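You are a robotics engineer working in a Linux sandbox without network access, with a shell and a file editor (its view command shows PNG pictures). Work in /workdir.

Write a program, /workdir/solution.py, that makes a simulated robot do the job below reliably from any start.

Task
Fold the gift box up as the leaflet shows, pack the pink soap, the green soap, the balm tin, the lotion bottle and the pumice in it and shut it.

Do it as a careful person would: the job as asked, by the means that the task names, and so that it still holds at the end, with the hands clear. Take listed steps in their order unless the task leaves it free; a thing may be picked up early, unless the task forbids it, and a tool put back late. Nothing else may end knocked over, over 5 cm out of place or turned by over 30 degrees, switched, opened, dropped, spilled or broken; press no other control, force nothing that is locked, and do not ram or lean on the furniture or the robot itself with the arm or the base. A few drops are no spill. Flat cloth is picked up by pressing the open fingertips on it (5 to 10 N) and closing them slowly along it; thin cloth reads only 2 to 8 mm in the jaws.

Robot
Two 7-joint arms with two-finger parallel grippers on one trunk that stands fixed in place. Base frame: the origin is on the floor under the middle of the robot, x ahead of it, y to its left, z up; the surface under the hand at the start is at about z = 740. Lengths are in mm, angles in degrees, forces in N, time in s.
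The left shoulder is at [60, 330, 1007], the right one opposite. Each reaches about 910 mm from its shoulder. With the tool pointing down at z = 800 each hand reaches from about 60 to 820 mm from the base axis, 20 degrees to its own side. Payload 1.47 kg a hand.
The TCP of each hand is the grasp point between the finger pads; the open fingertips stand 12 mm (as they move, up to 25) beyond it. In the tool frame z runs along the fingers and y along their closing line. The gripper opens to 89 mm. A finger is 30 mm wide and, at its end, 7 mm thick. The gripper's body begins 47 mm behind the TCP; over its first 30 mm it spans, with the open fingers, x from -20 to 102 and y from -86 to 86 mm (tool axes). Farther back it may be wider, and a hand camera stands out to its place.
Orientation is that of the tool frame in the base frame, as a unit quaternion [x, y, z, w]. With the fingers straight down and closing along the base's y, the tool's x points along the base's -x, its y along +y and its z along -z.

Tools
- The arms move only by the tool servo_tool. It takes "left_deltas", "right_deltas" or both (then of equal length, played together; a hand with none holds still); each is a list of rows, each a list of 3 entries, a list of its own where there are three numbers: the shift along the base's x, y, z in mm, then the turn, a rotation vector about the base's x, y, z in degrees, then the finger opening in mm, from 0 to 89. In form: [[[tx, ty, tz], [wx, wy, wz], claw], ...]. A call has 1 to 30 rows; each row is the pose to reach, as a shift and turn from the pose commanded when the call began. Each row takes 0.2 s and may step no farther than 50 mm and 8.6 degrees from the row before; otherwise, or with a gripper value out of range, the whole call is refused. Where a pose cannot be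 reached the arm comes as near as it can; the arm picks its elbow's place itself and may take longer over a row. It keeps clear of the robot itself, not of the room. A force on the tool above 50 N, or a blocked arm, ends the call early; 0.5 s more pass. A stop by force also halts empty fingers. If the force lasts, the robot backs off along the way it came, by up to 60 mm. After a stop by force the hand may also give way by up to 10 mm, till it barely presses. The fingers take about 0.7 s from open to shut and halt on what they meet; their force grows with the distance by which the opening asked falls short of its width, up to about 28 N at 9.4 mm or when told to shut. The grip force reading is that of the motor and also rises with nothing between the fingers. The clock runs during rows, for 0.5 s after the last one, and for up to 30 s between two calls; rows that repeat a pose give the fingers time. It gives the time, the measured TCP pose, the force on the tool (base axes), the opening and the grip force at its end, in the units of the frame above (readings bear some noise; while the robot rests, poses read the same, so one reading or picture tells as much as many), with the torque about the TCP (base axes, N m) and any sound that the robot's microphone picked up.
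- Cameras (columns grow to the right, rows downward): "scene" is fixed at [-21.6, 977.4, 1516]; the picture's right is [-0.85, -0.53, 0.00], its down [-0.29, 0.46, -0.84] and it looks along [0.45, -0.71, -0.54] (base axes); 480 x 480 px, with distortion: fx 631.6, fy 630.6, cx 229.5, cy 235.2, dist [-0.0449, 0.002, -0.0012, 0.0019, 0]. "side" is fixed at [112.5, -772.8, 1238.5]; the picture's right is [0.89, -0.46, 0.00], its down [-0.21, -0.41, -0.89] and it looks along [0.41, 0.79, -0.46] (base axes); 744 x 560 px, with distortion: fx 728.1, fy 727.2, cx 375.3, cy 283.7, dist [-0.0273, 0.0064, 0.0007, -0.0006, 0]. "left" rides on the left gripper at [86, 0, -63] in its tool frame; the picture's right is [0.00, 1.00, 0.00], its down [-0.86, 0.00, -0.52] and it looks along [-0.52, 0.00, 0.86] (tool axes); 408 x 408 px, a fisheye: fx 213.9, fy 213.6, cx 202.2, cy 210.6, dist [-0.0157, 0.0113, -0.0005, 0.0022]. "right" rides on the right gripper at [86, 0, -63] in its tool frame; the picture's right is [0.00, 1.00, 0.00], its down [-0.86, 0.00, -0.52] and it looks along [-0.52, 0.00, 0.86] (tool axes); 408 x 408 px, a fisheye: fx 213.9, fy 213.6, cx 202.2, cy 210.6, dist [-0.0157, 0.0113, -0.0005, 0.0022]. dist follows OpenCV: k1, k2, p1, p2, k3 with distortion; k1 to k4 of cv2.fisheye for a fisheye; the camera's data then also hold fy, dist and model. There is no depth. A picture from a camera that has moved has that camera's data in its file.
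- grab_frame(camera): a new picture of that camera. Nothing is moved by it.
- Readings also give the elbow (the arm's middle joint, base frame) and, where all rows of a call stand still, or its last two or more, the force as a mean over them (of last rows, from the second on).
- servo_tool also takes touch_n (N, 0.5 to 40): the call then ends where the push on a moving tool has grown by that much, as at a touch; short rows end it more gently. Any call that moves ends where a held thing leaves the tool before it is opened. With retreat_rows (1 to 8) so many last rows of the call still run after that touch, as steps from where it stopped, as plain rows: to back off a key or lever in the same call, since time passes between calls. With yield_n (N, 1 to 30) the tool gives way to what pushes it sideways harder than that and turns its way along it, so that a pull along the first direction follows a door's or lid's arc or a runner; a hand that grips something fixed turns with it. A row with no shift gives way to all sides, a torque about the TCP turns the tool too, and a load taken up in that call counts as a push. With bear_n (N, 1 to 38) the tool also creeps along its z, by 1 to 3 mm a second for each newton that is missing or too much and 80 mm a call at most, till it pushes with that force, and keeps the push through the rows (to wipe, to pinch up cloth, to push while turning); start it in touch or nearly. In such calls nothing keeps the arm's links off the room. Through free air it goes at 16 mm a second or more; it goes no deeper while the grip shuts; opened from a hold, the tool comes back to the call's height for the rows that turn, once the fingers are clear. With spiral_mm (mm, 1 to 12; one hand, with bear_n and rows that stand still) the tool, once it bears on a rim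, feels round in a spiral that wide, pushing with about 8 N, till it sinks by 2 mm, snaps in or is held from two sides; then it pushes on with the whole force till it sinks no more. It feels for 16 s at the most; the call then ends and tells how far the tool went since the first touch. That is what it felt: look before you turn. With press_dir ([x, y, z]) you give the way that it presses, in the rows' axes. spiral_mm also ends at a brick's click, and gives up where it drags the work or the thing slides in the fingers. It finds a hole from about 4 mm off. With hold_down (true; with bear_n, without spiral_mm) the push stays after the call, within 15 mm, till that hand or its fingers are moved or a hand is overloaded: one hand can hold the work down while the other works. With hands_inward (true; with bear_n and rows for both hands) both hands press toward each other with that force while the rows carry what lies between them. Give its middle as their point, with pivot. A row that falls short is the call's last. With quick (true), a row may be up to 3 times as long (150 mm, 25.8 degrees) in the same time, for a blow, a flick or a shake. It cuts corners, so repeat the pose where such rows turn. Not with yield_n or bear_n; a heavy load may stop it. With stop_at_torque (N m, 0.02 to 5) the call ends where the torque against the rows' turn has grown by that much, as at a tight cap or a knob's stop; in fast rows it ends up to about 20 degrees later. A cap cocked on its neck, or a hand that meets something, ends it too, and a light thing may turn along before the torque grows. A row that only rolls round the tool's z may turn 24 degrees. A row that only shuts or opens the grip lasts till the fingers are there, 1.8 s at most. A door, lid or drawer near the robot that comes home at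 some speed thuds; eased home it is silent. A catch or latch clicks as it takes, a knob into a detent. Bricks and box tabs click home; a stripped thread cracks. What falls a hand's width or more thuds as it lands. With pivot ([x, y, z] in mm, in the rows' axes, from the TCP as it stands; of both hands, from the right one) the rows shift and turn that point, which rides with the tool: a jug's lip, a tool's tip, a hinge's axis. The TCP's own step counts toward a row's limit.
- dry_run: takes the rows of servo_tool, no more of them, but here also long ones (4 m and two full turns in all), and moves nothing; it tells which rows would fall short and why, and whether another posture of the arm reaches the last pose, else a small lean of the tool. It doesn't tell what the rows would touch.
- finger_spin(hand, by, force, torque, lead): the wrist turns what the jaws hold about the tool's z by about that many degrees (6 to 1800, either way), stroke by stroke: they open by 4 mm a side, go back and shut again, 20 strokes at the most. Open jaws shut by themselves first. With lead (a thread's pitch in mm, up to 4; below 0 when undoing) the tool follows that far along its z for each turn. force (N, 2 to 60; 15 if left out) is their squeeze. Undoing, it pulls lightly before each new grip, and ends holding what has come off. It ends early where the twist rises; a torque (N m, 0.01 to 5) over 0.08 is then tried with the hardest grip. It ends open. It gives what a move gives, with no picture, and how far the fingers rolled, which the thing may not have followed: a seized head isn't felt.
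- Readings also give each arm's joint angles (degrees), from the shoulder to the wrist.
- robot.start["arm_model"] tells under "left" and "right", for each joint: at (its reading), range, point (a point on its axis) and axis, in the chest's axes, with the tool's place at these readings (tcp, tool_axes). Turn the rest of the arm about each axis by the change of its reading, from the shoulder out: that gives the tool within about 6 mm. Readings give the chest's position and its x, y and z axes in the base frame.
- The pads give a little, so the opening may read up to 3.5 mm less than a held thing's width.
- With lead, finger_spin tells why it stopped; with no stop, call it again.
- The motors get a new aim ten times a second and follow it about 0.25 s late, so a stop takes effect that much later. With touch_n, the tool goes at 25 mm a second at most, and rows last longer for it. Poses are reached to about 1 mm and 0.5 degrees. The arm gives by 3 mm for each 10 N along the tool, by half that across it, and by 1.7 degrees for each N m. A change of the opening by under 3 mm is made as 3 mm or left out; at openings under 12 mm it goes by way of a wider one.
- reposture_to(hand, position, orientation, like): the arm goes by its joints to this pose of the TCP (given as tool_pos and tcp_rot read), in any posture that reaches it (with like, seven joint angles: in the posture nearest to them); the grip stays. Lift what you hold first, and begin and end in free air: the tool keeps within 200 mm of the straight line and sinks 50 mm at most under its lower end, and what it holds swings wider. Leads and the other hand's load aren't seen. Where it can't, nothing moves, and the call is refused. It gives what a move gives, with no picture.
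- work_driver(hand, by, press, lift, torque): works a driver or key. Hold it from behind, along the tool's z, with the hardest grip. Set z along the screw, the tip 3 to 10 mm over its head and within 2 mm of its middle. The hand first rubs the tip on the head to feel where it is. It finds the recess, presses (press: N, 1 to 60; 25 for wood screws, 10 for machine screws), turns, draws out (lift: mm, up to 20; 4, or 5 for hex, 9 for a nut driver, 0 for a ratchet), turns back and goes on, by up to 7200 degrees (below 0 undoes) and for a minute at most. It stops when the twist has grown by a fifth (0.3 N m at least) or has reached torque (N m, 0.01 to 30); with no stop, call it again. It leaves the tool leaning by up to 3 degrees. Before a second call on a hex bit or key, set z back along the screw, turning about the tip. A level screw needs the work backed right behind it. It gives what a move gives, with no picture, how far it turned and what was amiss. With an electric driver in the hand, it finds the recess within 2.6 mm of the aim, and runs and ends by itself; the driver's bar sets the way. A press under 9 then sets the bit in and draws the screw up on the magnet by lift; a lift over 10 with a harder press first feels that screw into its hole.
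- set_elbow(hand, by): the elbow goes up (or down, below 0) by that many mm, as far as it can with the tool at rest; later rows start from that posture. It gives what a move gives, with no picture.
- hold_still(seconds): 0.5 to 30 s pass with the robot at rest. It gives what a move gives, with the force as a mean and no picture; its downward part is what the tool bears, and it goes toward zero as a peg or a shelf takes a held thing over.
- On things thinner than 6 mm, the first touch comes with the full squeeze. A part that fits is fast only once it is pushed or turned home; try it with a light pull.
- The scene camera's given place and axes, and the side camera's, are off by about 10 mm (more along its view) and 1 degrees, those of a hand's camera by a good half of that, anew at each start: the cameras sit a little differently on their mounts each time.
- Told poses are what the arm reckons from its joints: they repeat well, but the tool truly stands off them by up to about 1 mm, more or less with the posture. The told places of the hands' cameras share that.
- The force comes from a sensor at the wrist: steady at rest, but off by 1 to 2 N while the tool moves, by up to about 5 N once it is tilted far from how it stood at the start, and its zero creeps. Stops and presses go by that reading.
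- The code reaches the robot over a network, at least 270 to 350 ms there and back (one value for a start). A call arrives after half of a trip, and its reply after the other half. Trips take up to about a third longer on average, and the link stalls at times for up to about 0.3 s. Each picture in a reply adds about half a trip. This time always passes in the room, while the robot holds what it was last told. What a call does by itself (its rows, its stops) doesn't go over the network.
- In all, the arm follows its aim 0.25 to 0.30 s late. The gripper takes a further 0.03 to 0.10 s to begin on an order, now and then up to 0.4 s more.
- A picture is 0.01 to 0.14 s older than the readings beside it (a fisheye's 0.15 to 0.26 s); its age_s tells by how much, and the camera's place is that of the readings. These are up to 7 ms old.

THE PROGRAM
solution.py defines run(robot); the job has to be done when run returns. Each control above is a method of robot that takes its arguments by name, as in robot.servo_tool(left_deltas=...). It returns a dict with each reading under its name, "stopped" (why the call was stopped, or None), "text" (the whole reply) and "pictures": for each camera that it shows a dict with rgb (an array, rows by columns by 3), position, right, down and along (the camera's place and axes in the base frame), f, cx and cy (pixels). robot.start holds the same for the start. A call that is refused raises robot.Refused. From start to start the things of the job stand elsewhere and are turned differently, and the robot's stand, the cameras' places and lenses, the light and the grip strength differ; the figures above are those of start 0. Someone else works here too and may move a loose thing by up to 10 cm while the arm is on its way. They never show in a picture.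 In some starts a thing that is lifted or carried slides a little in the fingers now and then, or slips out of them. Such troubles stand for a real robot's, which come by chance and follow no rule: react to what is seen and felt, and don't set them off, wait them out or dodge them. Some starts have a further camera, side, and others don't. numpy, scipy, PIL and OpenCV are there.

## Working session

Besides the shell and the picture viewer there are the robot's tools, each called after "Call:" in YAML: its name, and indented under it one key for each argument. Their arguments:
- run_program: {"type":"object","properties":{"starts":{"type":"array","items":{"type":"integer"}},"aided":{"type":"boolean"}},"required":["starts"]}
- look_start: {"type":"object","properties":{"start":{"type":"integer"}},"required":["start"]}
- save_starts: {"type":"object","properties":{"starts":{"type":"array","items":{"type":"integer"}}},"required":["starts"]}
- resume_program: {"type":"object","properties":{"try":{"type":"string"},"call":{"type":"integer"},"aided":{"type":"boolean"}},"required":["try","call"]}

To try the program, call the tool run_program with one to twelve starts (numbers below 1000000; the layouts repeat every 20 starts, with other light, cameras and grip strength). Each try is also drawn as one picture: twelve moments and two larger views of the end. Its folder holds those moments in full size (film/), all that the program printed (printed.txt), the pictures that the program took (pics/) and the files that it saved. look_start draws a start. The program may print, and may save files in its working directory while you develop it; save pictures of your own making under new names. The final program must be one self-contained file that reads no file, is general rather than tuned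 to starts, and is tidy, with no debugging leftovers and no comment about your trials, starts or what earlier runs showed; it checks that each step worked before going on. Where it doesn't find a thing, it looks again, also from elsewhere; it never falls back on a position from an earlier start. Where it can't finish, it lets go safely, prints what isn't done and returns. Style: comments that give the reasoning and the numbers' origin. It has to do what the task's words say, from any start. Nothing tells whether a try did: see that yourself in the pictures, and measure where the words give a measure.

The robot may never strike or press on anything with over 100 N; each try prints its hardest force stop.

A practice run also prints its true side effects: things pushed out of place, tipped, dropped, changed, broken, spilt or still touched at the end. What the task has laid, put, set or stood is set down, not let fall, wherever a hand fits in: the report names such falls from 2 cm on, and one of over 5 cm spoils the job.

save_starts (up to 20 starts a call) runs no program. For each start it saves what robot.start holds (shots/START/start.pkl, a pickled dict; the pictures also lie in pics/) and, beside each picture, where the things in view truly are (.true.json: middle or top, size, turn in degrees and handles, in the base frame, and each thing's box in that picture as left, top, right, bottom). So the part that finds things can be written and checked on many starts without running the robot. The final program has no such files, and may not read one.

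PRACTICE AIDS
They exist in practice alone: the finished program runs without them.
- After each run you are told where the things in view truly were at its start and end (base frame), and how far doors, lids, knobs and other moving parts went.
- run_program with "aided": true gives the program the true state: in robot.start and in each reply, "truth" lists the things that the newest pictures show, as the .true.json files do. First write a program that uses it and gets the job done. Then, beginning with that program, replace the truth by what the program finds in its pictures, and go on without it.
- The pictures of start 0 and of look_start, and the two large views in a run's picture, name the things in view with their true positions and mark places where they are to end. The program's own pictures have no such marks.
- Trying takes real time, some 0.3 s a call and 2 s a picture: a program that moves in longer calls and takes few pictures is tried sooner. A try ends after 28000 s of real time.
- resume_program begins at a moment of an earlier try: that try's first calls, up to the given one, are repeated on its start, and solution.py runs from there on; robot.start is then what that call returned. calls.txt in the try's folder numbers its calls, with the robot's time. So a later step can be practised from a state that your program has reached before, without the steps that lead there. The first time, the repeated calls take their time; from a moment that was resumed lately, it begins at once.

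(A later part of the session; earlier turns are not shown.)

```bash
cd /workdir/dev; cat base1.py arm.py clear.py prim.py
```

```text
import numpy as np, math, json
from scipy.spatial.transform import Rotation as Rot
np.set_printoptions(precision=1,suppress=True,linewidth=200)
def rot(v): return Rot.from_rotvec(np.asarray(v,float),degrees=True).as_matrix()
def rvec(R): return Rot.from_matrix(R).as_rotvec(degrees=True)
def U(a): return np.array([math.cos(math.radians(a)),math.sin(math.radians(a)),0.])
Z=np.array([0,0,1.])
FLIP=np.diag([1.,-1.,-1.])
def ori(az,lean=0,toward=0):
    """camera side at azimuth az; the body leans by lean toward azimuth toward"""
    return rot(np.cross(Z,U(toward))*lean)@rot(Z*az)@FLIP
def split(R):
    b=-R[:,2]; ax=np.cross(Z,b); n=np.linalg.norm(ax)
    w=ax/n*math.degrees(math.atan2(n,b[2])) if n>1e-9 else np.zeros(3)
    x=(rot(-w)@R)[:,0]
    return math.degrees(math.atan2(x[1],x[0])),w
def wrap(a): return (a+180)%360-180
SH={'left':np.array([60,330.]),'right':np.array([60,-330.])}
def tipz(w): return float(np.interp(w,[0,30,45,60,75,89],[23.6,24.3,23.8,22.4,19.3,14.4]))
MODEL0={'arm_model': {'left': {'at': [28.51, -0.99, 3.94, 112.65, 0.12, 68.37, -147.53], 'range': [[-175.0, 175.0], [-116.0, 118.0], [-175.0, 175.0], [-3.0, 181.0], [-175.0, 175.0], [-95.0, 178.0], [-175.0, 175.0]], 'point': [[60.0, 330.0, 0.0], [60.0, 330.0, 0.0], [55.6, 332.4, 293.0], [99.9, 304.2, 293.9], [392.6, 118.1, 239.4], [392.6, 118.1, 239.4], [456.7, 77.4, 142.4]], 'axis': [[0.0, 0.0, -1.0], [0.4774, 0.8787, 0.0], [0.0151, -0.0082, -0.9999], [0.5366, 0.8438, 0.0012], [-0.7845, 0.4983, 0.3692], [0.5359, 0.8443, -0.0008], [0.0009, 0.0003, 1.0]], 'slides': [False, False, False, False, False, False, False], 'tcp': [456.6, 77.3, -7.4], 'tool_axes': [[-1.0, -0.0011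, 0.0009], [-0.0011, 1.0, -0.0003], [-0.0009, -0.0003, -1.0]]}, 'right': {'at': [-64.98, -39.73, 48.31, 125.2, 28.64, 84.58, 152.77], 'range': [[-175.0, 175.0], [-116.0, 118.0], [-175.0, 175.0], [-3.0, 181.0], [-175.0, 175.0], [-95.0, 178.0], [-175.0, 175.0]], 'point': [[60.0, -330.0, 0.0], [60.0, -330.0, 0.0], [-19.2, -160.3, 225.3], [27.7, -168.0, 247.7], [353.7, -293.6, 282.5], [353.7, -293.6, 282.5], [421.2, -328.3, 185.4]], 'axis': [[0.0, 0.0, 1.0], [0.9061, 0.423, 0.0], [-0.2704, 0.5792, 0.7691], [0.3598, 0.8017, -0.4773], [0.8856, -0.4545, -0.0958], [0.4565, 0.8897, -0.0002], [-0.0014, 0.0005, -1.0]], 'slides': [False, False, False, False, False, False, False], 'tcp': [421.0, -328.2, 35.6], 'tool_axes': [[-1.0, -0.0011, 0.0014], [-0.0011, 1.0, 0.0005], [-0.0014, 0.0005, -1.0]]}}, 'chest position': [-0.0, 0.2, 1006.9], 'chest axes': [[1.0, -0.0004, 0.0], [0.0004, 1.0, 0.0], [0.0, 0.0, 1.0]]}
class Rig:
    def __init__(s,robot):
        s.r=robot; s.last=robot.start; s.cmd={}; s.claw={}; s.T={}; s.n=0
        for h in('left','right'):
            s.sync(h); s.claw[h]=min(89,max(0,robot.start[h+'_width']))
            if s.claw[h]<2: s.claw[h]=0
        s.note(robot.start); s.arm={h:Arm(robot.start if 'arm_model' in robot.start else MODEL0,h) for h in SH}; pass
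    def note(s,r):
        for t in r.get('truth') or []: s.T[t['name'].replace('gift box ','')]=t
    def sync(s,h): s.cmd[h]=s.pose(h)
    def pose(s,h):
        return np.array(s.last[h+'_tool_pos'],float),Rot.from_quat(s.last[h+'_tcp_rot']).as_matrix()
    def F(s,h): return np.array(s.last[h+'_contact_force'])
    def dense(s,h,way,step,ang):
        out=[]; p0,R0=s.cmd[h]; c0=s.claw[h]
        for p,R,c in way:
            p=p0 if p is None else np.asarray(p,float); R=R0 if R is None else R; c=c0 if c is None else c
            a0,w0=split(R0); a1,w1=split(R); da=wrap(a1-a0)
            if abs(da)>40:
                arm=lambda q: math.degrees(math.atan2(q[1]-SH[h][1],q[0]-SH[h][0]))
                j=s.last[h+'_joint angles'][6]*(1 if h=='left' else -1) if not out else wrap(a0-arm(p0))
                j1=j+da-(arm(p)-arm(p0))
                if abs(j1)>180: da-=360*np.sign(j1)
            n=max(1,math.ceil(np.linalg.norm(p-p0)/step),math.ceil((math.hypot(da,np.linalg.norm(w1-w0)*1.1))/ang))
            for i in range(1,n+1):
                f=i/n; out.append((p0+(p-p0)*f,rot(w0+(w1-w0)*f)@ori(a0+da*f),c))
            p0,R0,c0=p,R,c
        return out
    def play(s,ways,step=40,ang=8,**kw):
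        if len(ways)==1 and step>=10:
            for h,w in ways.items():
                gp=path_gap(s,h,w)
                if gp.min()<25: print('   gap',h,gp.round(0))
                if gp.min()<0: raise Exception('collision')
        D={h:s.dense(h,w,step,ang) for h,w in ways.items()}
        n=max(len(d) for d in D.values())
        for d in D.values(): d+= [d[-1]]*(n-len(d))
        i=0
        while i<n:
            m=min(30,n-i)
            for h,d in D.items():
                for k in range(m):
                    if np.linalg.norm(rvec(d[i+k][1]@s.cmd[h][1].T))>160: m=k; break
            a={h+'_deltas':[[(p-s.cmd[h][0]).tolist(),rvec(R@s.cmd[h][1].T).tolist(),float(c)] for p,R,c in d[i:i+m]] for h,d in D.items()}
            s.last=s.r.servo_tool(**a,**kw); s.note(s.last); i+=m; s.n+=1
            if s.extra(): print('   ~',s.n,s.extra())
            bad=bool(s.last['stopped']) or 'out of reach' in s.last['text']
            for h,d in D.items():
                s.cmd[h]=d[i-1][:2]; s.claw[h]=d[i-1][2]
                if bad or 'bear_n' in kw: s.sync(h)
            if bad:
                if 'touch_n' not in kw or not s.last['stopped']: print('!!',s.last['stopped'],s.extra())
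                break
        return s.last
    def posture(s,h,p,R):
        sg=1 if h=='left' else -1; w=p-R[:,2]*240
        a=math.degrees(math.atan2(w[1]-SH[h][1],w[0]-SH[h][0]))
        return s.arm[h].ik(p,R,[-sg*a,20,0,90,0,70,sg*wrap(split(R)[0]-a)])
    def fly(s,h,p,R):
        p=np.asarray(p,float); q,e=s.posture(h,p,R)
        if e>1: print('!! ik',h,p,q,e)
        s.last=s.r.reposture_to(hand=h,position=p.tolist(),orientation=Rot.from_matrix(R).as_quat().tolist(),like=q.tolist()); s.n+=1
        s.sync(h); s.note(s.last)
    def extra(s):
        return [l for l in s.last['text'].split('\n') if not l.startswith(('left_','right_','chest','time','stopped','stops so')) and 'joints allow' not in l]
    def go(s,h,p=None,R=None,claw=None,**kw): return s.play({h:[(p,R,claw)]},**kw)
    def by(s,h,d,**kw): return s.go(h,s.cmd[h][0]+d,**kw)
    def say(s,tag,h):
        L=s.last; p,R=s.pose(h)
        print(f"[{s.n}]",tag,h,'t',L['time'],'p',p,'err',p-s.cmd[h][0],'F',L[h+'_contact_force'],'w',L[h+'_width'],L[h+'_gripper_force'],(L['stopped'] or '')[:40])
    def look(s,c):
        r=s.r.grab_frame(camera=c); s.note(r); s.n+=1; return r['pictures'][c]
    def box(s):
        t=s.T['gift box']; return np.array([t['centre'][0],t['centre'][1],740.]),t['yaw']
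    def angles(s,tag=''):
        print('   ',tag,' '.join(f"{''.join(w[0] for w in k.split())}={t['now']}" for k,t in s.T.items() if 'now' in t and abs(t['now'])>0.5),s.T['gift box']['centre'],s.T['gift box']['yaw'],s.T['gift box']['tilt'])
class Arm:
    def __init__(s,start,h):
        m=start['arm_model'][h]; s.h=h
        c=np.array(start['chest position'],float); A=np.array(start['chest axes'],float)
        s.at=np.array(m['at']); s.lim=np.array(m['range'])
        s.pt=c+np.array(m['point'])@A; s.ax=np.array(m['axis'])@A; s.ax/=np.linalg.norm(s.ax,axis=1)[:,None]
        s.tcp=c+np.array(m['tcp'])@A; s.R=Rot.from_matrix((np.array(m['tool_axes'])@A).T).as_matrix()
    def fk(s,q):
        Rs=Rot.from_rotvec(s.ax*(np.asarray(q)-s.at)[:,None],degrees=True).as_matrix()
        R=np.eye(3); t=np.zeros(3); P=np.zeros((7,3)); A=np.zeros((7,3))
        for i in range(7):
            P[i]=R@s.pt[i]+t; A[i]=R@s.ax[i]
            R=R@Rs[i]; t=P[i]-R@s.pt[i]
        return R@s.tcp+t,R@s.R,P,A
    def ik(s,p,R,q0,n=80):
        q=np.array(q0,float)
        for i in range(n):
            p1,R1,P,A=s.fk(q)
            e=np.r_[p-p1,np.radians(rvec(R@R1.T))*200]
            if np.linalg.norm(e)<0.3: break
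            J=np.r_[np.cross(A,p1-P).T,A.T*200]
            dq=np.degrees(J.T@np.linalg.solve(J@J.T+100*np.eye(6),e))
            q=np.clip(q+dq*min(1,15/np.abs(dq).max()),s.lim[:,0]+3,s.lim[:,1]-3)
        return q,np.linalg.norm(e)
def spheres(arm,q,w=0):
    p,R,P,A=arm.fk(q); S=[]
    for s in(-1,1):
        S+=[(0,s*(w/2+3),12,16),(0,s*(w/2+5),-15,17),(0,s*(32+w*0.38),-45,20),(0,s*32,-72,30),(0,s*26,-110,36),(0,s*15,-145,42)]
    S+=[(0,0,-180,42),(0,0,-215,42),(-45,0,-115,28),(94,0,-77,27),(60,0,-100,10)]
    S=np.array(S,float); out=[np.c_[p+S[:,:3]@R.T,S[:,3]]]
    neck=p-R[:,2]*215
    out.append([[*(P[5]+k*A[5]),52] for k in(-45,0,45)]+[[*((P[5]+neck)/2),45]])
    out.append([[*(P[4]+(P[3]-P[4])*f),58] for f in(.2,.4,.6,.8,1)])
    return np.vstack(out)
def gap(a,b):
    d=np.linalg.norm(a[:,None,:3]-b[None,:,:3],axis=2)-a[:,None,3]-b[None,:,3]
    return d.min()
def path_gap(g,h,way):
    o='left' if h=='right' else 'right'
    other=spheres(g.arm[o],g.last[o+'_joint angles'],g.claw[o]); q=g.last[h+'_joint angles']; out=[]
    for p,R,c in g.dense(h,way,30,8):
        q,e=g.arm[h].ik(p,R,q); out.append(gap(spheres(g.arm[h],q,c),other))
    return np.array(out)
TABLE=740.
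def sind(a): return math.sin(math.radians(a))
def cosd(a): return math.cos(math.radians(a))
class Box:
    def __init__(s,c,yaw): s.c=np.array([c[0],c[1],TABLE]); s.yaw=yaw; s.X=U(yaw); s.Y=U(yaw+90)
    def at(s,x,y,z=0): return s.c+x*s.X+y*s.Y+z*Z
    def dir(s,a): return U(s.yaw+a)
    def local(s,p): d=np.asarray(p)-s.c; return np.array([d@s.X,d@s.Y,d[2]])
    def ori(s,az,lean=0,toward=0): return ori(s.yaw+az,lean,s.yaw+toward)
def truebox(g):
    t=g.T['gift box']; yaw=t['yaw']
    return Box(t['centre'],yaw)
TIP=23.6
def tcp(tip,R,w=0): return np.asarray(tip)-R[:,2]*tipz(w)
def tip(g,h):
    p,R=g.pose(h); return p+R[:,2]*tipz(g.claw[h])
SIDE={'left':-1,'right':1}
def travel(g,h,t,R,w=0,z=130):
    """up, over and down to the fingertip place t"""
    p0,R0=g.cmd[h]; p=tcp(t,R,w); zs=TABLE+z+TIP
    top=max(p[2],zs)
    g.play({h:[(np.r_[p0[:2],max(p0[2],zs)],R0,None),(np.r_[p[:2],top],R,w)]+[(p+Z*d,R,w) for d in (42,20,7,0) if p[2]+d<top or d==0]})
def slide(g,b,goal,h='left',at=(0,50)):
    d=wrap(goal.yaw-b.yaw); az=-d/2
    R=ori(az)
    travel(g,h,b.at(*at,12),R,80)
    g.by(h,-Z*16,touch_n=3,step=3); g.say('touch',h)
    g.by(h,-Z*3); g.say('press',h)
    p=g.cmd[h][0]; q=goal.at(*at); q[2]=p[2]
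    g.go(h,q,ori(az+d),step=15,ang=4); g.say('slid',h)
    g.by(h,Z*40); g.angles()
def hold(g,h,b,x,y,az,lean,toward,force=28,z=130):
    R=b.ori(az,lean,toward)
    travel(g,h,b.at(x,y,16),R,0,z)
    g.by(h,-Z*20,touch_n=3,step=3); p0=g.pose(h)[0]; g.angles('touched')
    g.play({h:[(None,None,None)]*8},bear_n=force,hold_down=True,press_dir=[0,0,-1],yield_n=1); g.say(f'hold {g.pose(h)[0]-p0}',h); g.angles()
def release(g,h,up=100):
    g.sync(h); g.by(h,Z*up); g.sync(h)
def press_to(g,h,target,n,tries=2,tol=0.7):
    """go on along n until the measured fingertip is at target"""
    for i in range(tries):
        e=(target-tip(g,h))@n
        if abs(e)<tol: break
        g.by(h,n*e,step=4)
def raise_edge(g,h,b,hinge,out,L,push,to=42,az=None,half=15.):
    n=b.dir(out); R=b.ori(out if az is None else az); H=b.at(*hinge)
    P=lambda r,z:tcp(H+n*(r+half)+Z*z,R)
    def log(tag): g.say(f'{tag} r {(tip(g,h)-H)@n-half:.1f} z {tip(g,h)[2]-TABLE:.1f} Fn {(g.F(h)-F0)@n:.1f}',h)
    travel(g,h,H+n*(L+half+7)+Z*9,R); F0=g.F(h)
    r=g.by(h,-Z*13,touch_n=2.5,step=2.5); z0=tip(g,h)[2]-TABLE
    log('table')
    g.play({h:[(P(L+6,z0-0.6),R,0),(P(L-6,z0-0.6),R,0)]},step=2.5); log('edge')
    p=g.cmd[h][0]
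    way=[(p,R,0)]*3+[(p+n*L*(cosd(t)-1)+Z*L*sind(t),R,0) for t in np.arange(2,to+1,2)]
    g.play({h:way},bear_n=push,press_dir=(-n).tolist()); log('arc'); g.angles()
    return P
def wait(g,s):
    g.last=g.r.hold_still(seconds=s); g.note(g.last); g.n+=1
def arc(P,r,a,b,w=0):
    return [(P(r*cosd(t)+1.3*sind(t),1.3+r*sind(t)-1.3*cosd(t)),None,w) for t in np.linspace(a,b,int(abs(b-a)/9)+2)]
def overfold(g,h,b,hinge,out,L,final,hold_s=(),az=None,first=True):
    n=b.dir(out); R=b.ori(out if az is None else az); H=b.at(*hinge)
    P=lambda r,z:tcp(H+n*(r+15)+Z*z,R); r=0.72*L
    way=[(P(L+6,L*0.8),R,0),(P(L+6,6),R,0),(P(L*0.85,7),R,0),(P(L*0.68,L*0.35),R,0)] if first else []
    g.play({h:way+arc(P,r,55 if first else 45,final)},step=10); g.say('over',h); g.angles()
    for s in hold_s: wait(g,s)
    g.play({h:arc(P,r,final,40)}); g.angles('let go')
def fold_ear(g,h,b,sx,sy,final):
    H=b.at(sx*96.5,-69.6 if sy<0 else 72,14); R=b.ori(0 if sx>0 else 180)
    def P(a,gap=0):
        d=-sx*sind(a)*b.X+sy*cosd(a)*b.Y; n=sx*cosd(a)*b.X+sy*sind(a)*b.Y
        return H+d*34+n*(15+gap)
    travel(g,h,P(0,30),R,z=75)
    g.play({h:[(tcp(P(a),R),R,0) for a in np.linspace(0,final,14)]},step=10); g.say('ear',h); g.angles()
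    g.play({h:[(tcp(P(a),R),R,0) for a in np.linspace(final,50,8)]}); g.angles('let go')
def fold_flap(g,h,b,hinge,out,L,final,dwell=0,push=12,half=15.,az=None,part=None,lean=0,toward=0,rr=0.72,back=True,slow=(3,8,13,18,24,32,45),near=False):
    n=b.dir(out); tg=np.cross(Z,n); R=b.ori(out if az is None else az,lean,toward); H=b.at(*hinge)
    P=lambda r,z:tcp(H+n*(r+half)+Z*z,R)
    def log(tag):
        t=tip(g,h); F=g.F(h)-F0
        print(f'  [{g.n}] {tag:6s} r {(t-H)@n-half:5.1f} z {t[2]-TABLE:5.2f} Fn {F@n:5.1f} Fz {F[2]:5.1f} Ft {F@tg:5.1f} ang',[g.T.get(q,{}).get('now') for q in part.split(',')],g.T['gift box']['centre'],g.last['time'])
    if near: g.go(h,P(L+7,9),R)
    else: travel(g,h,H+n*(L+half+7)+Z*9,R)
    F0=g.F(h)
    g.by(h,-Z*13,touch_n=2.5,step=2.5); z0=tip(g,h)[2]-TABLE; log('table')
    for attempt in range(4):
        g.play({h:[(P(L+6,z0-0.4),R,0),(P(L-4,z0-0.4),R,0)]},step=2.5); log('edge')
        for i in range(4):
            F=g.F(h)-F0; miss=push-(F@n-0.5*max(0,F[2]))
            if miss<2: break
            g.by(h,-n*min(4,miss/2),step=2); log('more')
        p=g.cmd[h][0].copy(); t0=0; ok=True
        for t1 in slow:
            g.play({h:[(p+n*L*(cosd(t)-1)+Z*L*sind(t),R,0) for t in np.linspace(t0,t1,4)[1:]]}); log(f'up {t1}')
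            F=g.F(h)-F0; t0=t1
            if F@n<0.25*push: ok=False; break
            p+=-n*np.clip((push-F@n)/2.5,-1.5,2)+tg*np.clip(F@tg/5,-1,1)
        if ok: break
        if attempt==1: raise Exception('no lift')
        g.go(h,P(L+6,tip(g,h)[2]-TABLE),R)
    r=rr*L
    g.play({h:[(P(1.3,r),R,0)]+arc(P,r,90,final)},step=7); log('over')
    if dwell: wait(g,dwell)
    if back: g.play({h:arc(P,r,final,45)}); log('let go'); g.angles()
    return P
def state(g,b,h,tag,parts):
    F=g.F(h); print(f'  [{g.n}] {tag} tip',b.local(tip(g,h)),'F',np.array([F@b.X,F@b.Y,F[2]]),'w',g.last[h+'_width'],' '.join(f"{k}={g.T[k]['now']}" for k in parts if k in g.T),g.T['gift box']['centre'],[l for l in g.last['text'].split('\n') if 'sound' in l or 'click' in l])
FRONT=['front wall','wall top','inner wall','left side','right side','left front ear','right front ear']
def drag(g,h,b,goal,x,y,az,z=22):
    R=b.ori(az); d=wrap(goal.yaw-b.yaw)
    travel(g,h,b.at(x,y,z),R,36,z=90)
    p=g.cmd[h][0]
    g.go(h,p,R,0); g.say('pinch',h); g.angles()
    q=goal.at(x,y); q[2]=p[2]+1
    g.go(h,q,goal.ori(az),0,step=15,ang=4); g.say('dragged',h); g.angles()
    g.go(h,None,None,30); g.by(h,Z*70); g.angles()
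BACK=['back wall','lid','lid flap','left lid wing','right lid wing','left back ear','right back ear','left side','right side']
def state(g,b,h,tag,parts):
    F=g.F(h); print(f'  [{g.n}] {tag} tip',b.local(tip(g,h)),'F',np.array([F@b.X,F@b.Y,F[2]]),' '.join(f"{''.join(w[0] for w in k.split())}={g.T[k]['now']}" for k in parts if k in g.T),g.T['gift box']['centre'],g.T['gift box']['tilt'])
def refold(g,h,b,sx,final):
    sy=1; H=b.at(sx*96.5,72,14); R=b.ori(0 if sx>0 else 180)
    def P(a,gap=0):
        d=-sx*sind(a)*b.X+sy*cosd(a)*b.Y; n=sx*cosd(a)*b.X+sy*sind(a)*b.Y
        return H+d*34+n*(15+gap)
    travel(g,h,P(45),R,z=90)
    g.play({h:[(tcp(P(a),R),R,0) for a in np.linspace(45,final,12)]},step=9); state(g,b,h,'ear',BACK); wait(g,2)
    g.play({h:[(tcp(P(a),R),R,0) for a in np.linspace(final,60,8)]},step=9); state(g,b,h,'let go',BACK); g.by(h,Z*100)
def pack(g,h,b,name,x,y,az,width):
    t=g.T[name]; c=np.array(t['centre']); arm=math.degrees(math.atan2(c[1]-SH[h][1],c[0]-SH[h][0]))
    a=min((t['yaw'],t['yaw']+180),key=lambda a:abs(wrap(a-arm-70)))
    R=ori(a); w=width+24
    travel(g,h,np.r_[c[:2],752],R,w,z=110); F0=g.F(h)
    g.go(h,None,None,width-10); g.say('grip '+name,h)
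    g.by(h,Z*100); print('   weight',g.F(h)-F0,g.T[name]['centre'])
    R=b.ori(az); p=g.cmd[h][0]; q=tcp(b.at(x,y,18),R,width)
    g.play({h:[(np.r_[q[:2],p[2]],R,None),(q+Z*40,R,None),(q+Z*15,R,None),(q,R,None)]}); state(g,b,h,'over',[])
    g.by(h,-Z*16,touch_n=3,step=3); state(g,b,h,'down',[]); g.say('',h)
    g.go(h,None,None,width+6); state(g,b,h,'open',[]); g.by(h,Z*100); g.sync(h)
    print('   ',name,b.local(g.T[name]['centre']),g.T[name]['yaw'],g.T[name]['tilt'],g.T['gift box']['centre'],g.T['gift box']['yaw'])
```

```bash
cd /workdir/dev; cat e5.py; echo -------; cat e13.py; echo -------; cat e17.py; echo ------; cat e18.py
```

```text
def run(robot):
    g=Rig(robot); h='right'; g.look('right'); b=truebox(g); R=b.ori(-90)
    def still(h,n,**kw): g.play({h:[(None,None,None)]*n},**kw); state(g,b,h,str(kw)[:30],FRONT)
    X=25
    def go(L,step=5):
        g.play({h:[(tcp(b.at(X,Y,z),R),R,0) for Y,z in L]},step=step); state(g,b,h,L[-1],FRONT)
    go([(-91,59),(-75,64),(-55,71),(-36,62),(-22,55)])
    go([(-25,37),(-30,29)],3); go([(-37,23),(-44,18),(-50,15)],3); go([(-54,11),(-58,9)],2)
    still(h,8,bear_n=10,press_dir=(-b.Y).tolist())
    still(h,12,bear_n=20,press_dir=[0,0,-1],hold_down=True)
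    g.sync('left'); RL=b.ori(90,35,180); R0=g.cmd['left'][1]
    g.play({'left':[(tcp(b.at(0,48,75),R0),R0,0),(tcp(b.at(-85,40,85),RL),RL,0),(tcp(b.at(-85,-70,85),RL),RL,0),(tcp(b.at(-78,-70,64),RL),RL,0)]},step=25); state(g,b,'left','above',FRONT)
    g.by('left',-Z*12,touch_n=3,step=3); state(g,b,'left','touch',FRONT)
    for f in (12,20,30):
        still('left',8,bear_n=f,press_dir=[0,0,-1]); print(g.extra()); state(g,b,h,'worker',FRONT)
    g.look('side'); g.look('scene'); g.look('right')
    release(g,'left',30); state(g,b,h,'presser off',FRONT)
    g.sync(h); g.by(h,Z*4); g.by(h,b.Y*25+Z*10); state(g,b,h,'off',FRONT)
    g.look('right')
-------
def run(robot):
    g=Rig(robot); g.look('right'); b=truebox(g)
    g.go('right',[520,-150,900],ori(-90)); g.fly('left',[600,400,900],ori(45))
    hold(g,'right',b,15,178,-60,30,-30,force=34); b=truebox(g)
    g.go('left',b.at(0,330,130),b.ori(90)); g.look('left')
    fold_flap(g,'left',b,(0,260.2),90,40,172,dwell=5,push=13,part='lid flap,lid,back wall',slow=(4,10,18,30,45))
    fold_flap(g,'left',b,(-92,205),180,39,90,push=11,part='left lid wing,lid,back wall',slow=(4,10,18,30,45),back=False)
    g.by('left',-b.X*40); g.by('left',Z*120); g.angles()
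    release(g,'right',100); b=truebox(g)
    hold(g,'right',b,40,-10,0,30,0,force=20); b=truebox(g)
    refold(g,'left',b,-1,160)
    release(g,'right',100); g.go('right',b.at(190,150,150),b.ori(0))
    hold(g,'left',b,-20,190,180,30,180,force=30); b=truebox(g); g.look('right')
    fold_flap(g,'right',b,(92,205),0,39,90,push=11,part='right lid wing,lid,back wall',slow=(4,10,18,30,45),back=False)
    g.by('right',b.X*40); g.by('right',Z*120); g.angles()
    release(g,'left',100); b=truebox(g)
    hold(g,'left',b,-30,-20,-90,25,195,force=25); b=truebox(g); h='right'
    refold(g,'right',b,1,156)
    R=b.ori(90,8,90)
    travel(g,h,b.at(100,185,16)-Z*0,R,70,z=90); state(g,b,h,'over wing',BACK)
    p=tcp(b.at(92,185,16),R)
    g.play({h:[(p,R,40),(p,R,20),(p,R,0)]}); g.go(h,None,None,0); state(g,b,h,'pinched',BACK)
    p0,R0=g.cmd[h]; H=b.at(0,73.6,1.5)
    a0=0
    for a1 in (35,65,80,89):
        g.play({h:[(H+rot(b.X*a)@(p0-H),rot(b.X*a)@R0,0) for a in np.linspace(a0,a1,6)[1:]]},step=12); a0=a1
        state(g,b,h,f'{a1}',BACK)
    wait(g,8)
    g.play({h:[(H+rot(b.X*a)@(p0-H),rot(b.X*a)@R0,0) for a in np.linspace(a0,45,7)[1:]]},step=12); state(g,b,h,'back',BACK)
    g.by(h,b.X*8,claw=70); state(g,b,h,'open',BACK)
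    g.by(h,-g.cmd[h][1][:,2]*70); state(g,b,h,'out',BACK)
    release(g,'left',120); g.go('left',[420,480,950],ori(0))
    g.fly(h,[500,-200,950],ori(90)); g.look('right'); b=truebox(g)
    pack(g,h,b,'lotion bottle',-36,33,180,32)
    pack(g,h,b,'balm tin',46,35,-90,44)
    pack(g,h,b,'pink soap',-54,-24,-90,38)
    pack(g,h,b,'green soap',54,-24,-90,38)
    pack(g,h,b,'pumice',0,-22,-90,38)
    g.by(h,Z*60); g.look('scene'); g.look('right'); g.angles()
-------
def run(robot):
    g=Rig(robot); g.look('right'); b=truebox(g); S=100; HH=26; LEAN=8
    SX={'left':-1,'right':1}; R={'left':b.ori(180,LEAN,180),'right':b.ori(0,LEAN,0)}
    def P(h,bw,l,x,hh=HH,dz=0,dy=0):
        a=bw+l
        y=73.6+48.6*cosd(bw)+S*cosd(a)-hh*sind(a); z=1.3+48.6*sind(bw)+S*sind(a)+hh*cosd(a)
        return tcp(b.at(SX[h]*x,y+dy,z+dz)+15*R[h][:,0],R[h])
    def both(L,tag,step=9):
        g.play({h:[(P(h,*q),R[h],0) for q in L] for h in SX},step=step)
        for h in SX: state(g,b,h,tag,BACK)
    a0=38.7
    for h in ('right','left'):
        travel(g,h,P(h,a0,0,136,HH-14)+R[h][:,2]*23.6,R[h],z=170)
    g.look('left'); g.look('right')
    both([(a0,0,92+39*cosd(t),HH+39*(sind(t)-1)) for t in (40,50,60,70,80,88)],'in')
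    X=91
    both([(a0,0,X)],'squeeze'); g.look('scene')
    both([(a0,0,X,HH,0,70)],'drag'); g.look('scene'); b=Box(b.at(0,70),b.yaw)
    for a1 in (55,70,80,90):
        both([(a,0,X,HH,0,0) for a in np.linspace(a0,a1,5)[1:]],f'bw {a1}'); a0=a1
    g.look('scene'); g.look('right'); a0=0
    for a1 in (10,20,30,40,50,62):
        both([(90,a,X,HH,0,-a/3) for a in np.linspace(a0,a1,4)[1:]],f'lid {a1}'); a0=a1
        if a1 in (30,62): g.look('scene'); g.look('right')
    b=Box(b.at(0,-a0/3),b.yaw); both([(90,a0,97)],'loose'); both([(90,a0,125)],'off'); wait(g,3); g.look('scene'); g.look('right'); state(g,b,'left','later',BACK)
    g.by('right',Z*40+b.X*80); b=truebox(g)
    if g.T['lid']['now']<30: return
    h='left'; g.by(h,Z*110); R=b.ori(90)
    Q=lambda a:tcp(b.at(-10,73.6-116*sind(a)+15+1.3*cosd(a),50+116*cosd(a)+1.3*sind(a)),R)
    g.go(h,Q(40)+Z*30,R); g.go(h,Q(40),R); a0=40
    for a1 in (65,78,86,91):
        g.play({h:[(Q(a),R,0) for a in np.linspace(a0,a1,4)[1:]]},step=12); a0=a1
        state(g,b,h,f'lid {a1}',BACK)
        if np.linalg.norm(g.F(h))>15: break
    g.by(h,Z*100); g.look('scene'); state(g,b,h,'later',BACK)
    for i in range(2): wait(g,10); g.look('scene'); state(g,b,h,'later',BACK)
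    g.look('right')
------
def run(robot):
    g=Rig(robot); b=truebox(g); C=b.at(0,60)
    def shot(h):
        g.play({h:[(None,None,None)]}); g.look(h); print(h,g.last['time'],g.pose(h)[0],g.last[h+'_joint angles'],g.last[h+'_elbow'])
    Lp=lambda dx,dy,z:np.array([C[0]+dx,C[1]+dy,z])
    g.fly('right',[400,-330,1020],ori(-90)); shot('right')
    g.go('left',Lp(-90,0,1020),ori(180),0); shot('left')
    g.fly('left',Lp(40,30,1020),ori(0)); shot('left')
    g.go('left',Lp(-40,110,1000),ori(90)); shot('left')
    g.go('left',[400,560,1000],ori(90)); shot('left')
    g.go('right',Lp(-40,-130,1000),ori(-90),0); shot('right')
    g.go('right',np.array([560,min(C[1]-120,120),1020]),ori(0)); shot('right')
    g.go('right',np.array([360,C[1]-100,1020]),ori(170)); shot('right')
    c=np.mean([g.T[k]['centre'] for k in ('pink soap','green soap','balm tin','lotion bottle','pumice') if k in g.T],0)
    g.go('right',np.r_[c[:2]+60*U(120)[:2],930],ori(120),89); shot('right')
    c=np.array(g.T['pumice']['centre'])
    g.go('right',np.r_[c[:2],850],ori(g.T['pumice']['yaw']%180),62); shot('right')
    g.go('right',np.r_[c[:2],800]); shot('right')
```

```bash
cd /workdir; ls runs | tail -20; ls shots | head -30; nproc
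```

```text
031_start0
032_start0
033_start0
034_start0
035_start0
036_start0
037_start0
038_start0
039_start0
040_start0
041_start0
042_start0
043_start1
043_start12
043_start13
043_start16
043_start2
043_start4
043_start5
043_start9
0
1
10
11
12
13
14
15
16
17
18
19
2
3
4
5
6
7
8
9
2
```

```bash
cd /workdir/dev; cat e1.py; echo -----; cat e2.py; echo -----; cat e3.py; echo ----; cat e4.py; echo; cat t_cal3.py; cat t_room.py; ls ../runs | head -40
```

```text
CAM=np.array([86,0,-63.])
def run(robot):
    g=Rig(robot)
    r=g.go('right',[350,-420,1040])
    n=np.array([-0.88,0,0.47]); up=np.array([0.47,0,0.88])
    R=rv([0,1,0],-55)@DOWN
    for v in (215,):
        for y in (200,120,40,-30):
            c=np.array([845,y,740])+up*v+n*150+up*-25
            r=g.go('left',c-R@CAM,R); g.say('look','left')
            robot.grab_frame(camera='left')
    print(r['text'])
    R=rv([0,1,0],-40)@DOWN
    for y in (40,120,200):
            c=np.array([845,y,740])+up*85+n*150
            r=g.go('left',c-R@CAM,R); g.say('look','left')
            robot.grab_frame(camera='left')
    g.go('left',[500,100,1000],DOWN)
    R=rv([0,1,0],25)@DOWN
    for c in ([453,130,960],[400,90,900],[600,240,940],[530,190,1040]):
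        g.go('left',np.array(c)-R@CAM,R); g.say('look','left')
        r=robot.grab_frame(camera='left')
-----
def run(robot):
    g=Rig(robot)
    g.look('side')
    C,yaw=g.box(); X=U(yaw); Y=U(yaw+90)
    B=lambda x,y,z:C+x*X+y*Y+z*Z
    g.play({'left':[(None,None,None)]*3},bear_n=22,hold_down=True,press_dir=[0,0,-1])
    for name,R,w,off,push in (('side',ori(yaw),0,np.array([-15,0,23.6]),8),('pad7',ori(yaw+90,7,yaw),45,np.array([0,22.5,23.8]),4),('pad7',ori(yaw+90,7,yaw),45,np.array([0,22.5,23.8]),8)):
        o=R@off; lo=0 if w==0 else 0.85
        g.go('right',B(153,0,15)-o,R,w); F0=g.F('right')
        def log(tag):
            p,Rm=g.pose('right'); t=p+Rm@off-C; c=g.cmd['right'][0]+o-C; F=g.F('right')-F0; a=g.T['right side']['now']; ar=math.radians(a)
            print(f"[{g.n}] {name} {tag} tip {t@X:.1f} {t[2]:.1f} cmd {c@X:.1f} {c[2]:.1f} F {F@X:.1f} {F[2]:.1f} ang {a} Fperp {F@X*math.sin(ar)-F[2]*math.cos(ar):.2f} corner {96.5+47.8*math.cos(ar)+1.3*math.sin(ar):.1f} {1.3+47.8*math.sin(ar)-1.3*math.cos(ar):.1f} tilt {np.linalg.norm(rvec(Rm@R.T)):.1f}",g.extra())
        g.go('right',B(150,0,lo-1)-o,step=4); log('table')
        g.go('right',B(144.3-push,0,lo-1)-o,step=2); log('push')
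        for t in (4,8,12,18,25,35):
            a=math.radians(t); r=47.8-push
            g.go('right',B(96.5+r*math.cos(a),0,lo+47.8*math.sin(a))-o,step=1.5); log(t)
            if t>8 and g.T['right side']['now']<1: break
        if g.T['right side']['now']>20: break
        g.by('right',X*30+Z*10); g.angles()
    g.look('side'); g.angles()
-----
def run(robot):
    g=Rig(robot); g.look('side'); b=truebox(g)
    hold(g,'right',b,10,0,0,15,0)
    b=truebox(g); h='left'
    raise_edge(g,h,b,(-96.5,0),180,47.8,11)
    overfold(g,h,b,(-96.5,0),180,47.8,132,(10,))
    fold_ear(g,'left',b,-1,-1,155)
    fold_ear(g,'left',b,-1,1,155)
    travel(g,'left',b.at(-170,0,130),b.ori(180))
    g.look('side');g.angles()
----
def run(robot):
    g=Rig(robot); h='left'; b=Box((436,160),-58); part='left side'; L=47.8; half=15
    n=b.dir(180); H=b.at(-96.5,0); F0=0
    def log(tag):
        p,Rm=g.pose(h); t=tip(g,h); F=g.F(h)-F0
        print(f'  {tag:6s} r {(t-H)@n-half:5.1f} z {t[2]-TABLE:5.2f} Fn {F@n:5.1f} Fz {F[2]:5.1f} Ft {F@np.cross(Z,n):5.1f} tilt {math.degrees(math.asin(-Rm[:,2]@n)):5.2f} {math.degrees(math.asin(-Rm[:,2]@np.cross(Z,n))):5.2f} ang',g.T.get(part,{}).get('now'),g.T['gift box']['centre'],g.last[h+'_joint angles'],g.last['time'])
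    p,R=g.cmd[h]; log('start')
    g.play({h:[(p,R,0)]*3+[(p+n*L*(cosd(t)-1)+Z*L*sind(t),R,0) for t in np.arange(2,42.1,2)]},bear_n=11,press_dir=(-n).tolist()); log('arc')
    g.look('left'); g.look('scene'); log('end')

exec(open('/workdir/dev/lib.py').read())
import pickle
out={}
for s in (1,2,4,5,9,12,13,16):
    tp=true_pose(glob.glob(f'/workdir/shots/{s}/pics/*.true.json')+glob.glob(f'/workdir/runs/043_start{s}/pics/*.true.json')); out[s]={}
    for h in HANDS:
        fs=sorted(glob.glob(f'/workdir/runs/043_start{s}/pics/*_{h}.png'))[:5]; m=np.zeros(7)
        V=[View(h,pic(f),m) for f in fs]; b=fit_box(V,Box(*(tp+[3,-3,.5])),mount=m); out[s][h]=m; out[s]['box']=(*b.centre[:2],b.yaw)
        print(s,h,np.r_[b.centre[:2],b.yaw]-tp,m,[tuple(map(int,agreement([v],b))) for v in V])
pickle.dump(out,open('/workdir/dev/cal.pkl','wb'))
rows=[]
for s in out:
    for h,idx in (('left',(0,3)),('right',(0,2))):
        fs=sorted(glob.glob(f'/workdir/runs/043_start{s}/pics/*_{h}.png'))
        for i in idx:
            v=View(h,pic(fs[i]),out[s][h]); P=Plan((500,100),550,2.5); im=(P.of(v,v.rgb)*P.of(v,v.inside.astype(np.float32))[...,None]).astype(np.uint8)
            rows.append(im[::-1,::-1][30:-50])
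sheet(rows,4)
exec(open('/workdir/dev/lib.py').read())
import pickle
cal=pickle.load(open('/workdir/dev/cal.pkl','rb')); ims=[]; rooms={}
for s in cal:
    V=[View(h,pic(f),cal[s][h]) for h in HANDS for f in sorted(glob.glob(f'/workdir/runs/043_start{s}/pics/*_{h}.png'))[:5]]
    t0=time.time(); r=Room(V,Box(*cal[s]['box'])); x=r.plan.points[:,0,0]; k=np.argmin(abs(x-r.edge))
    print(s,r.edge,'grain',r.grain.round(3),r.steps[k-4:k+4]/r.grain,'max inside',(r.steps[k+3:k+100].max()/r.grain).round(2),round(time.time()-t0,1))
    im=r.plan.of(V[0],V[0].rgb).astype(np.uint8); im[r.low<0]=im[r.low<0]//2+np.uint8([0,0,120]); im[r.tall<0]=im[r.tall<0]//2+np.uint8([120,0,0]); im[k]=0
    ims.append(im[::-1,::-1]); T=truth(s)
    fr=sorted(glob.glob(f'/workdir/runs/043_start{s}/pics/*_right.png'))
    for i in (0,1,5,6):
        v=View('right',pic(fr[i]),cal[s]['right']); F=find_things(v,np.array([480,-200]),330); o=[]
        for t in F:
            q=T[t.name]; o.append(f"{t.name[:3]} {t.misfit:.0f} e{np.linalg.norm(t.place[:2]-q['centre'][:2]):.0f} a{(t.yaw-q['yaw']+90)%180-90:.0f}")
        if i<6: print('    ',i,' | '.join(o))
sheet(ims,4)
002_start0
003_start0
004_start0
005_start0
006_start0
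007_start0
008_start0
009_start0
010_start0
011_start0
012_start0
013_start0
014_start0
015_start0
016_start0
017_start0
018_start0
019_start0
020_start0
021_start0
022_start0
023_start0
024_start0
025_start0
026_start0
027_start0
028_start0
029_start0
030_start0
031_start0
032_start0
033_start0
034_start0
035_start0
036_start0
037_start0
038_start0
039_start0
040_start0
041_start0
```

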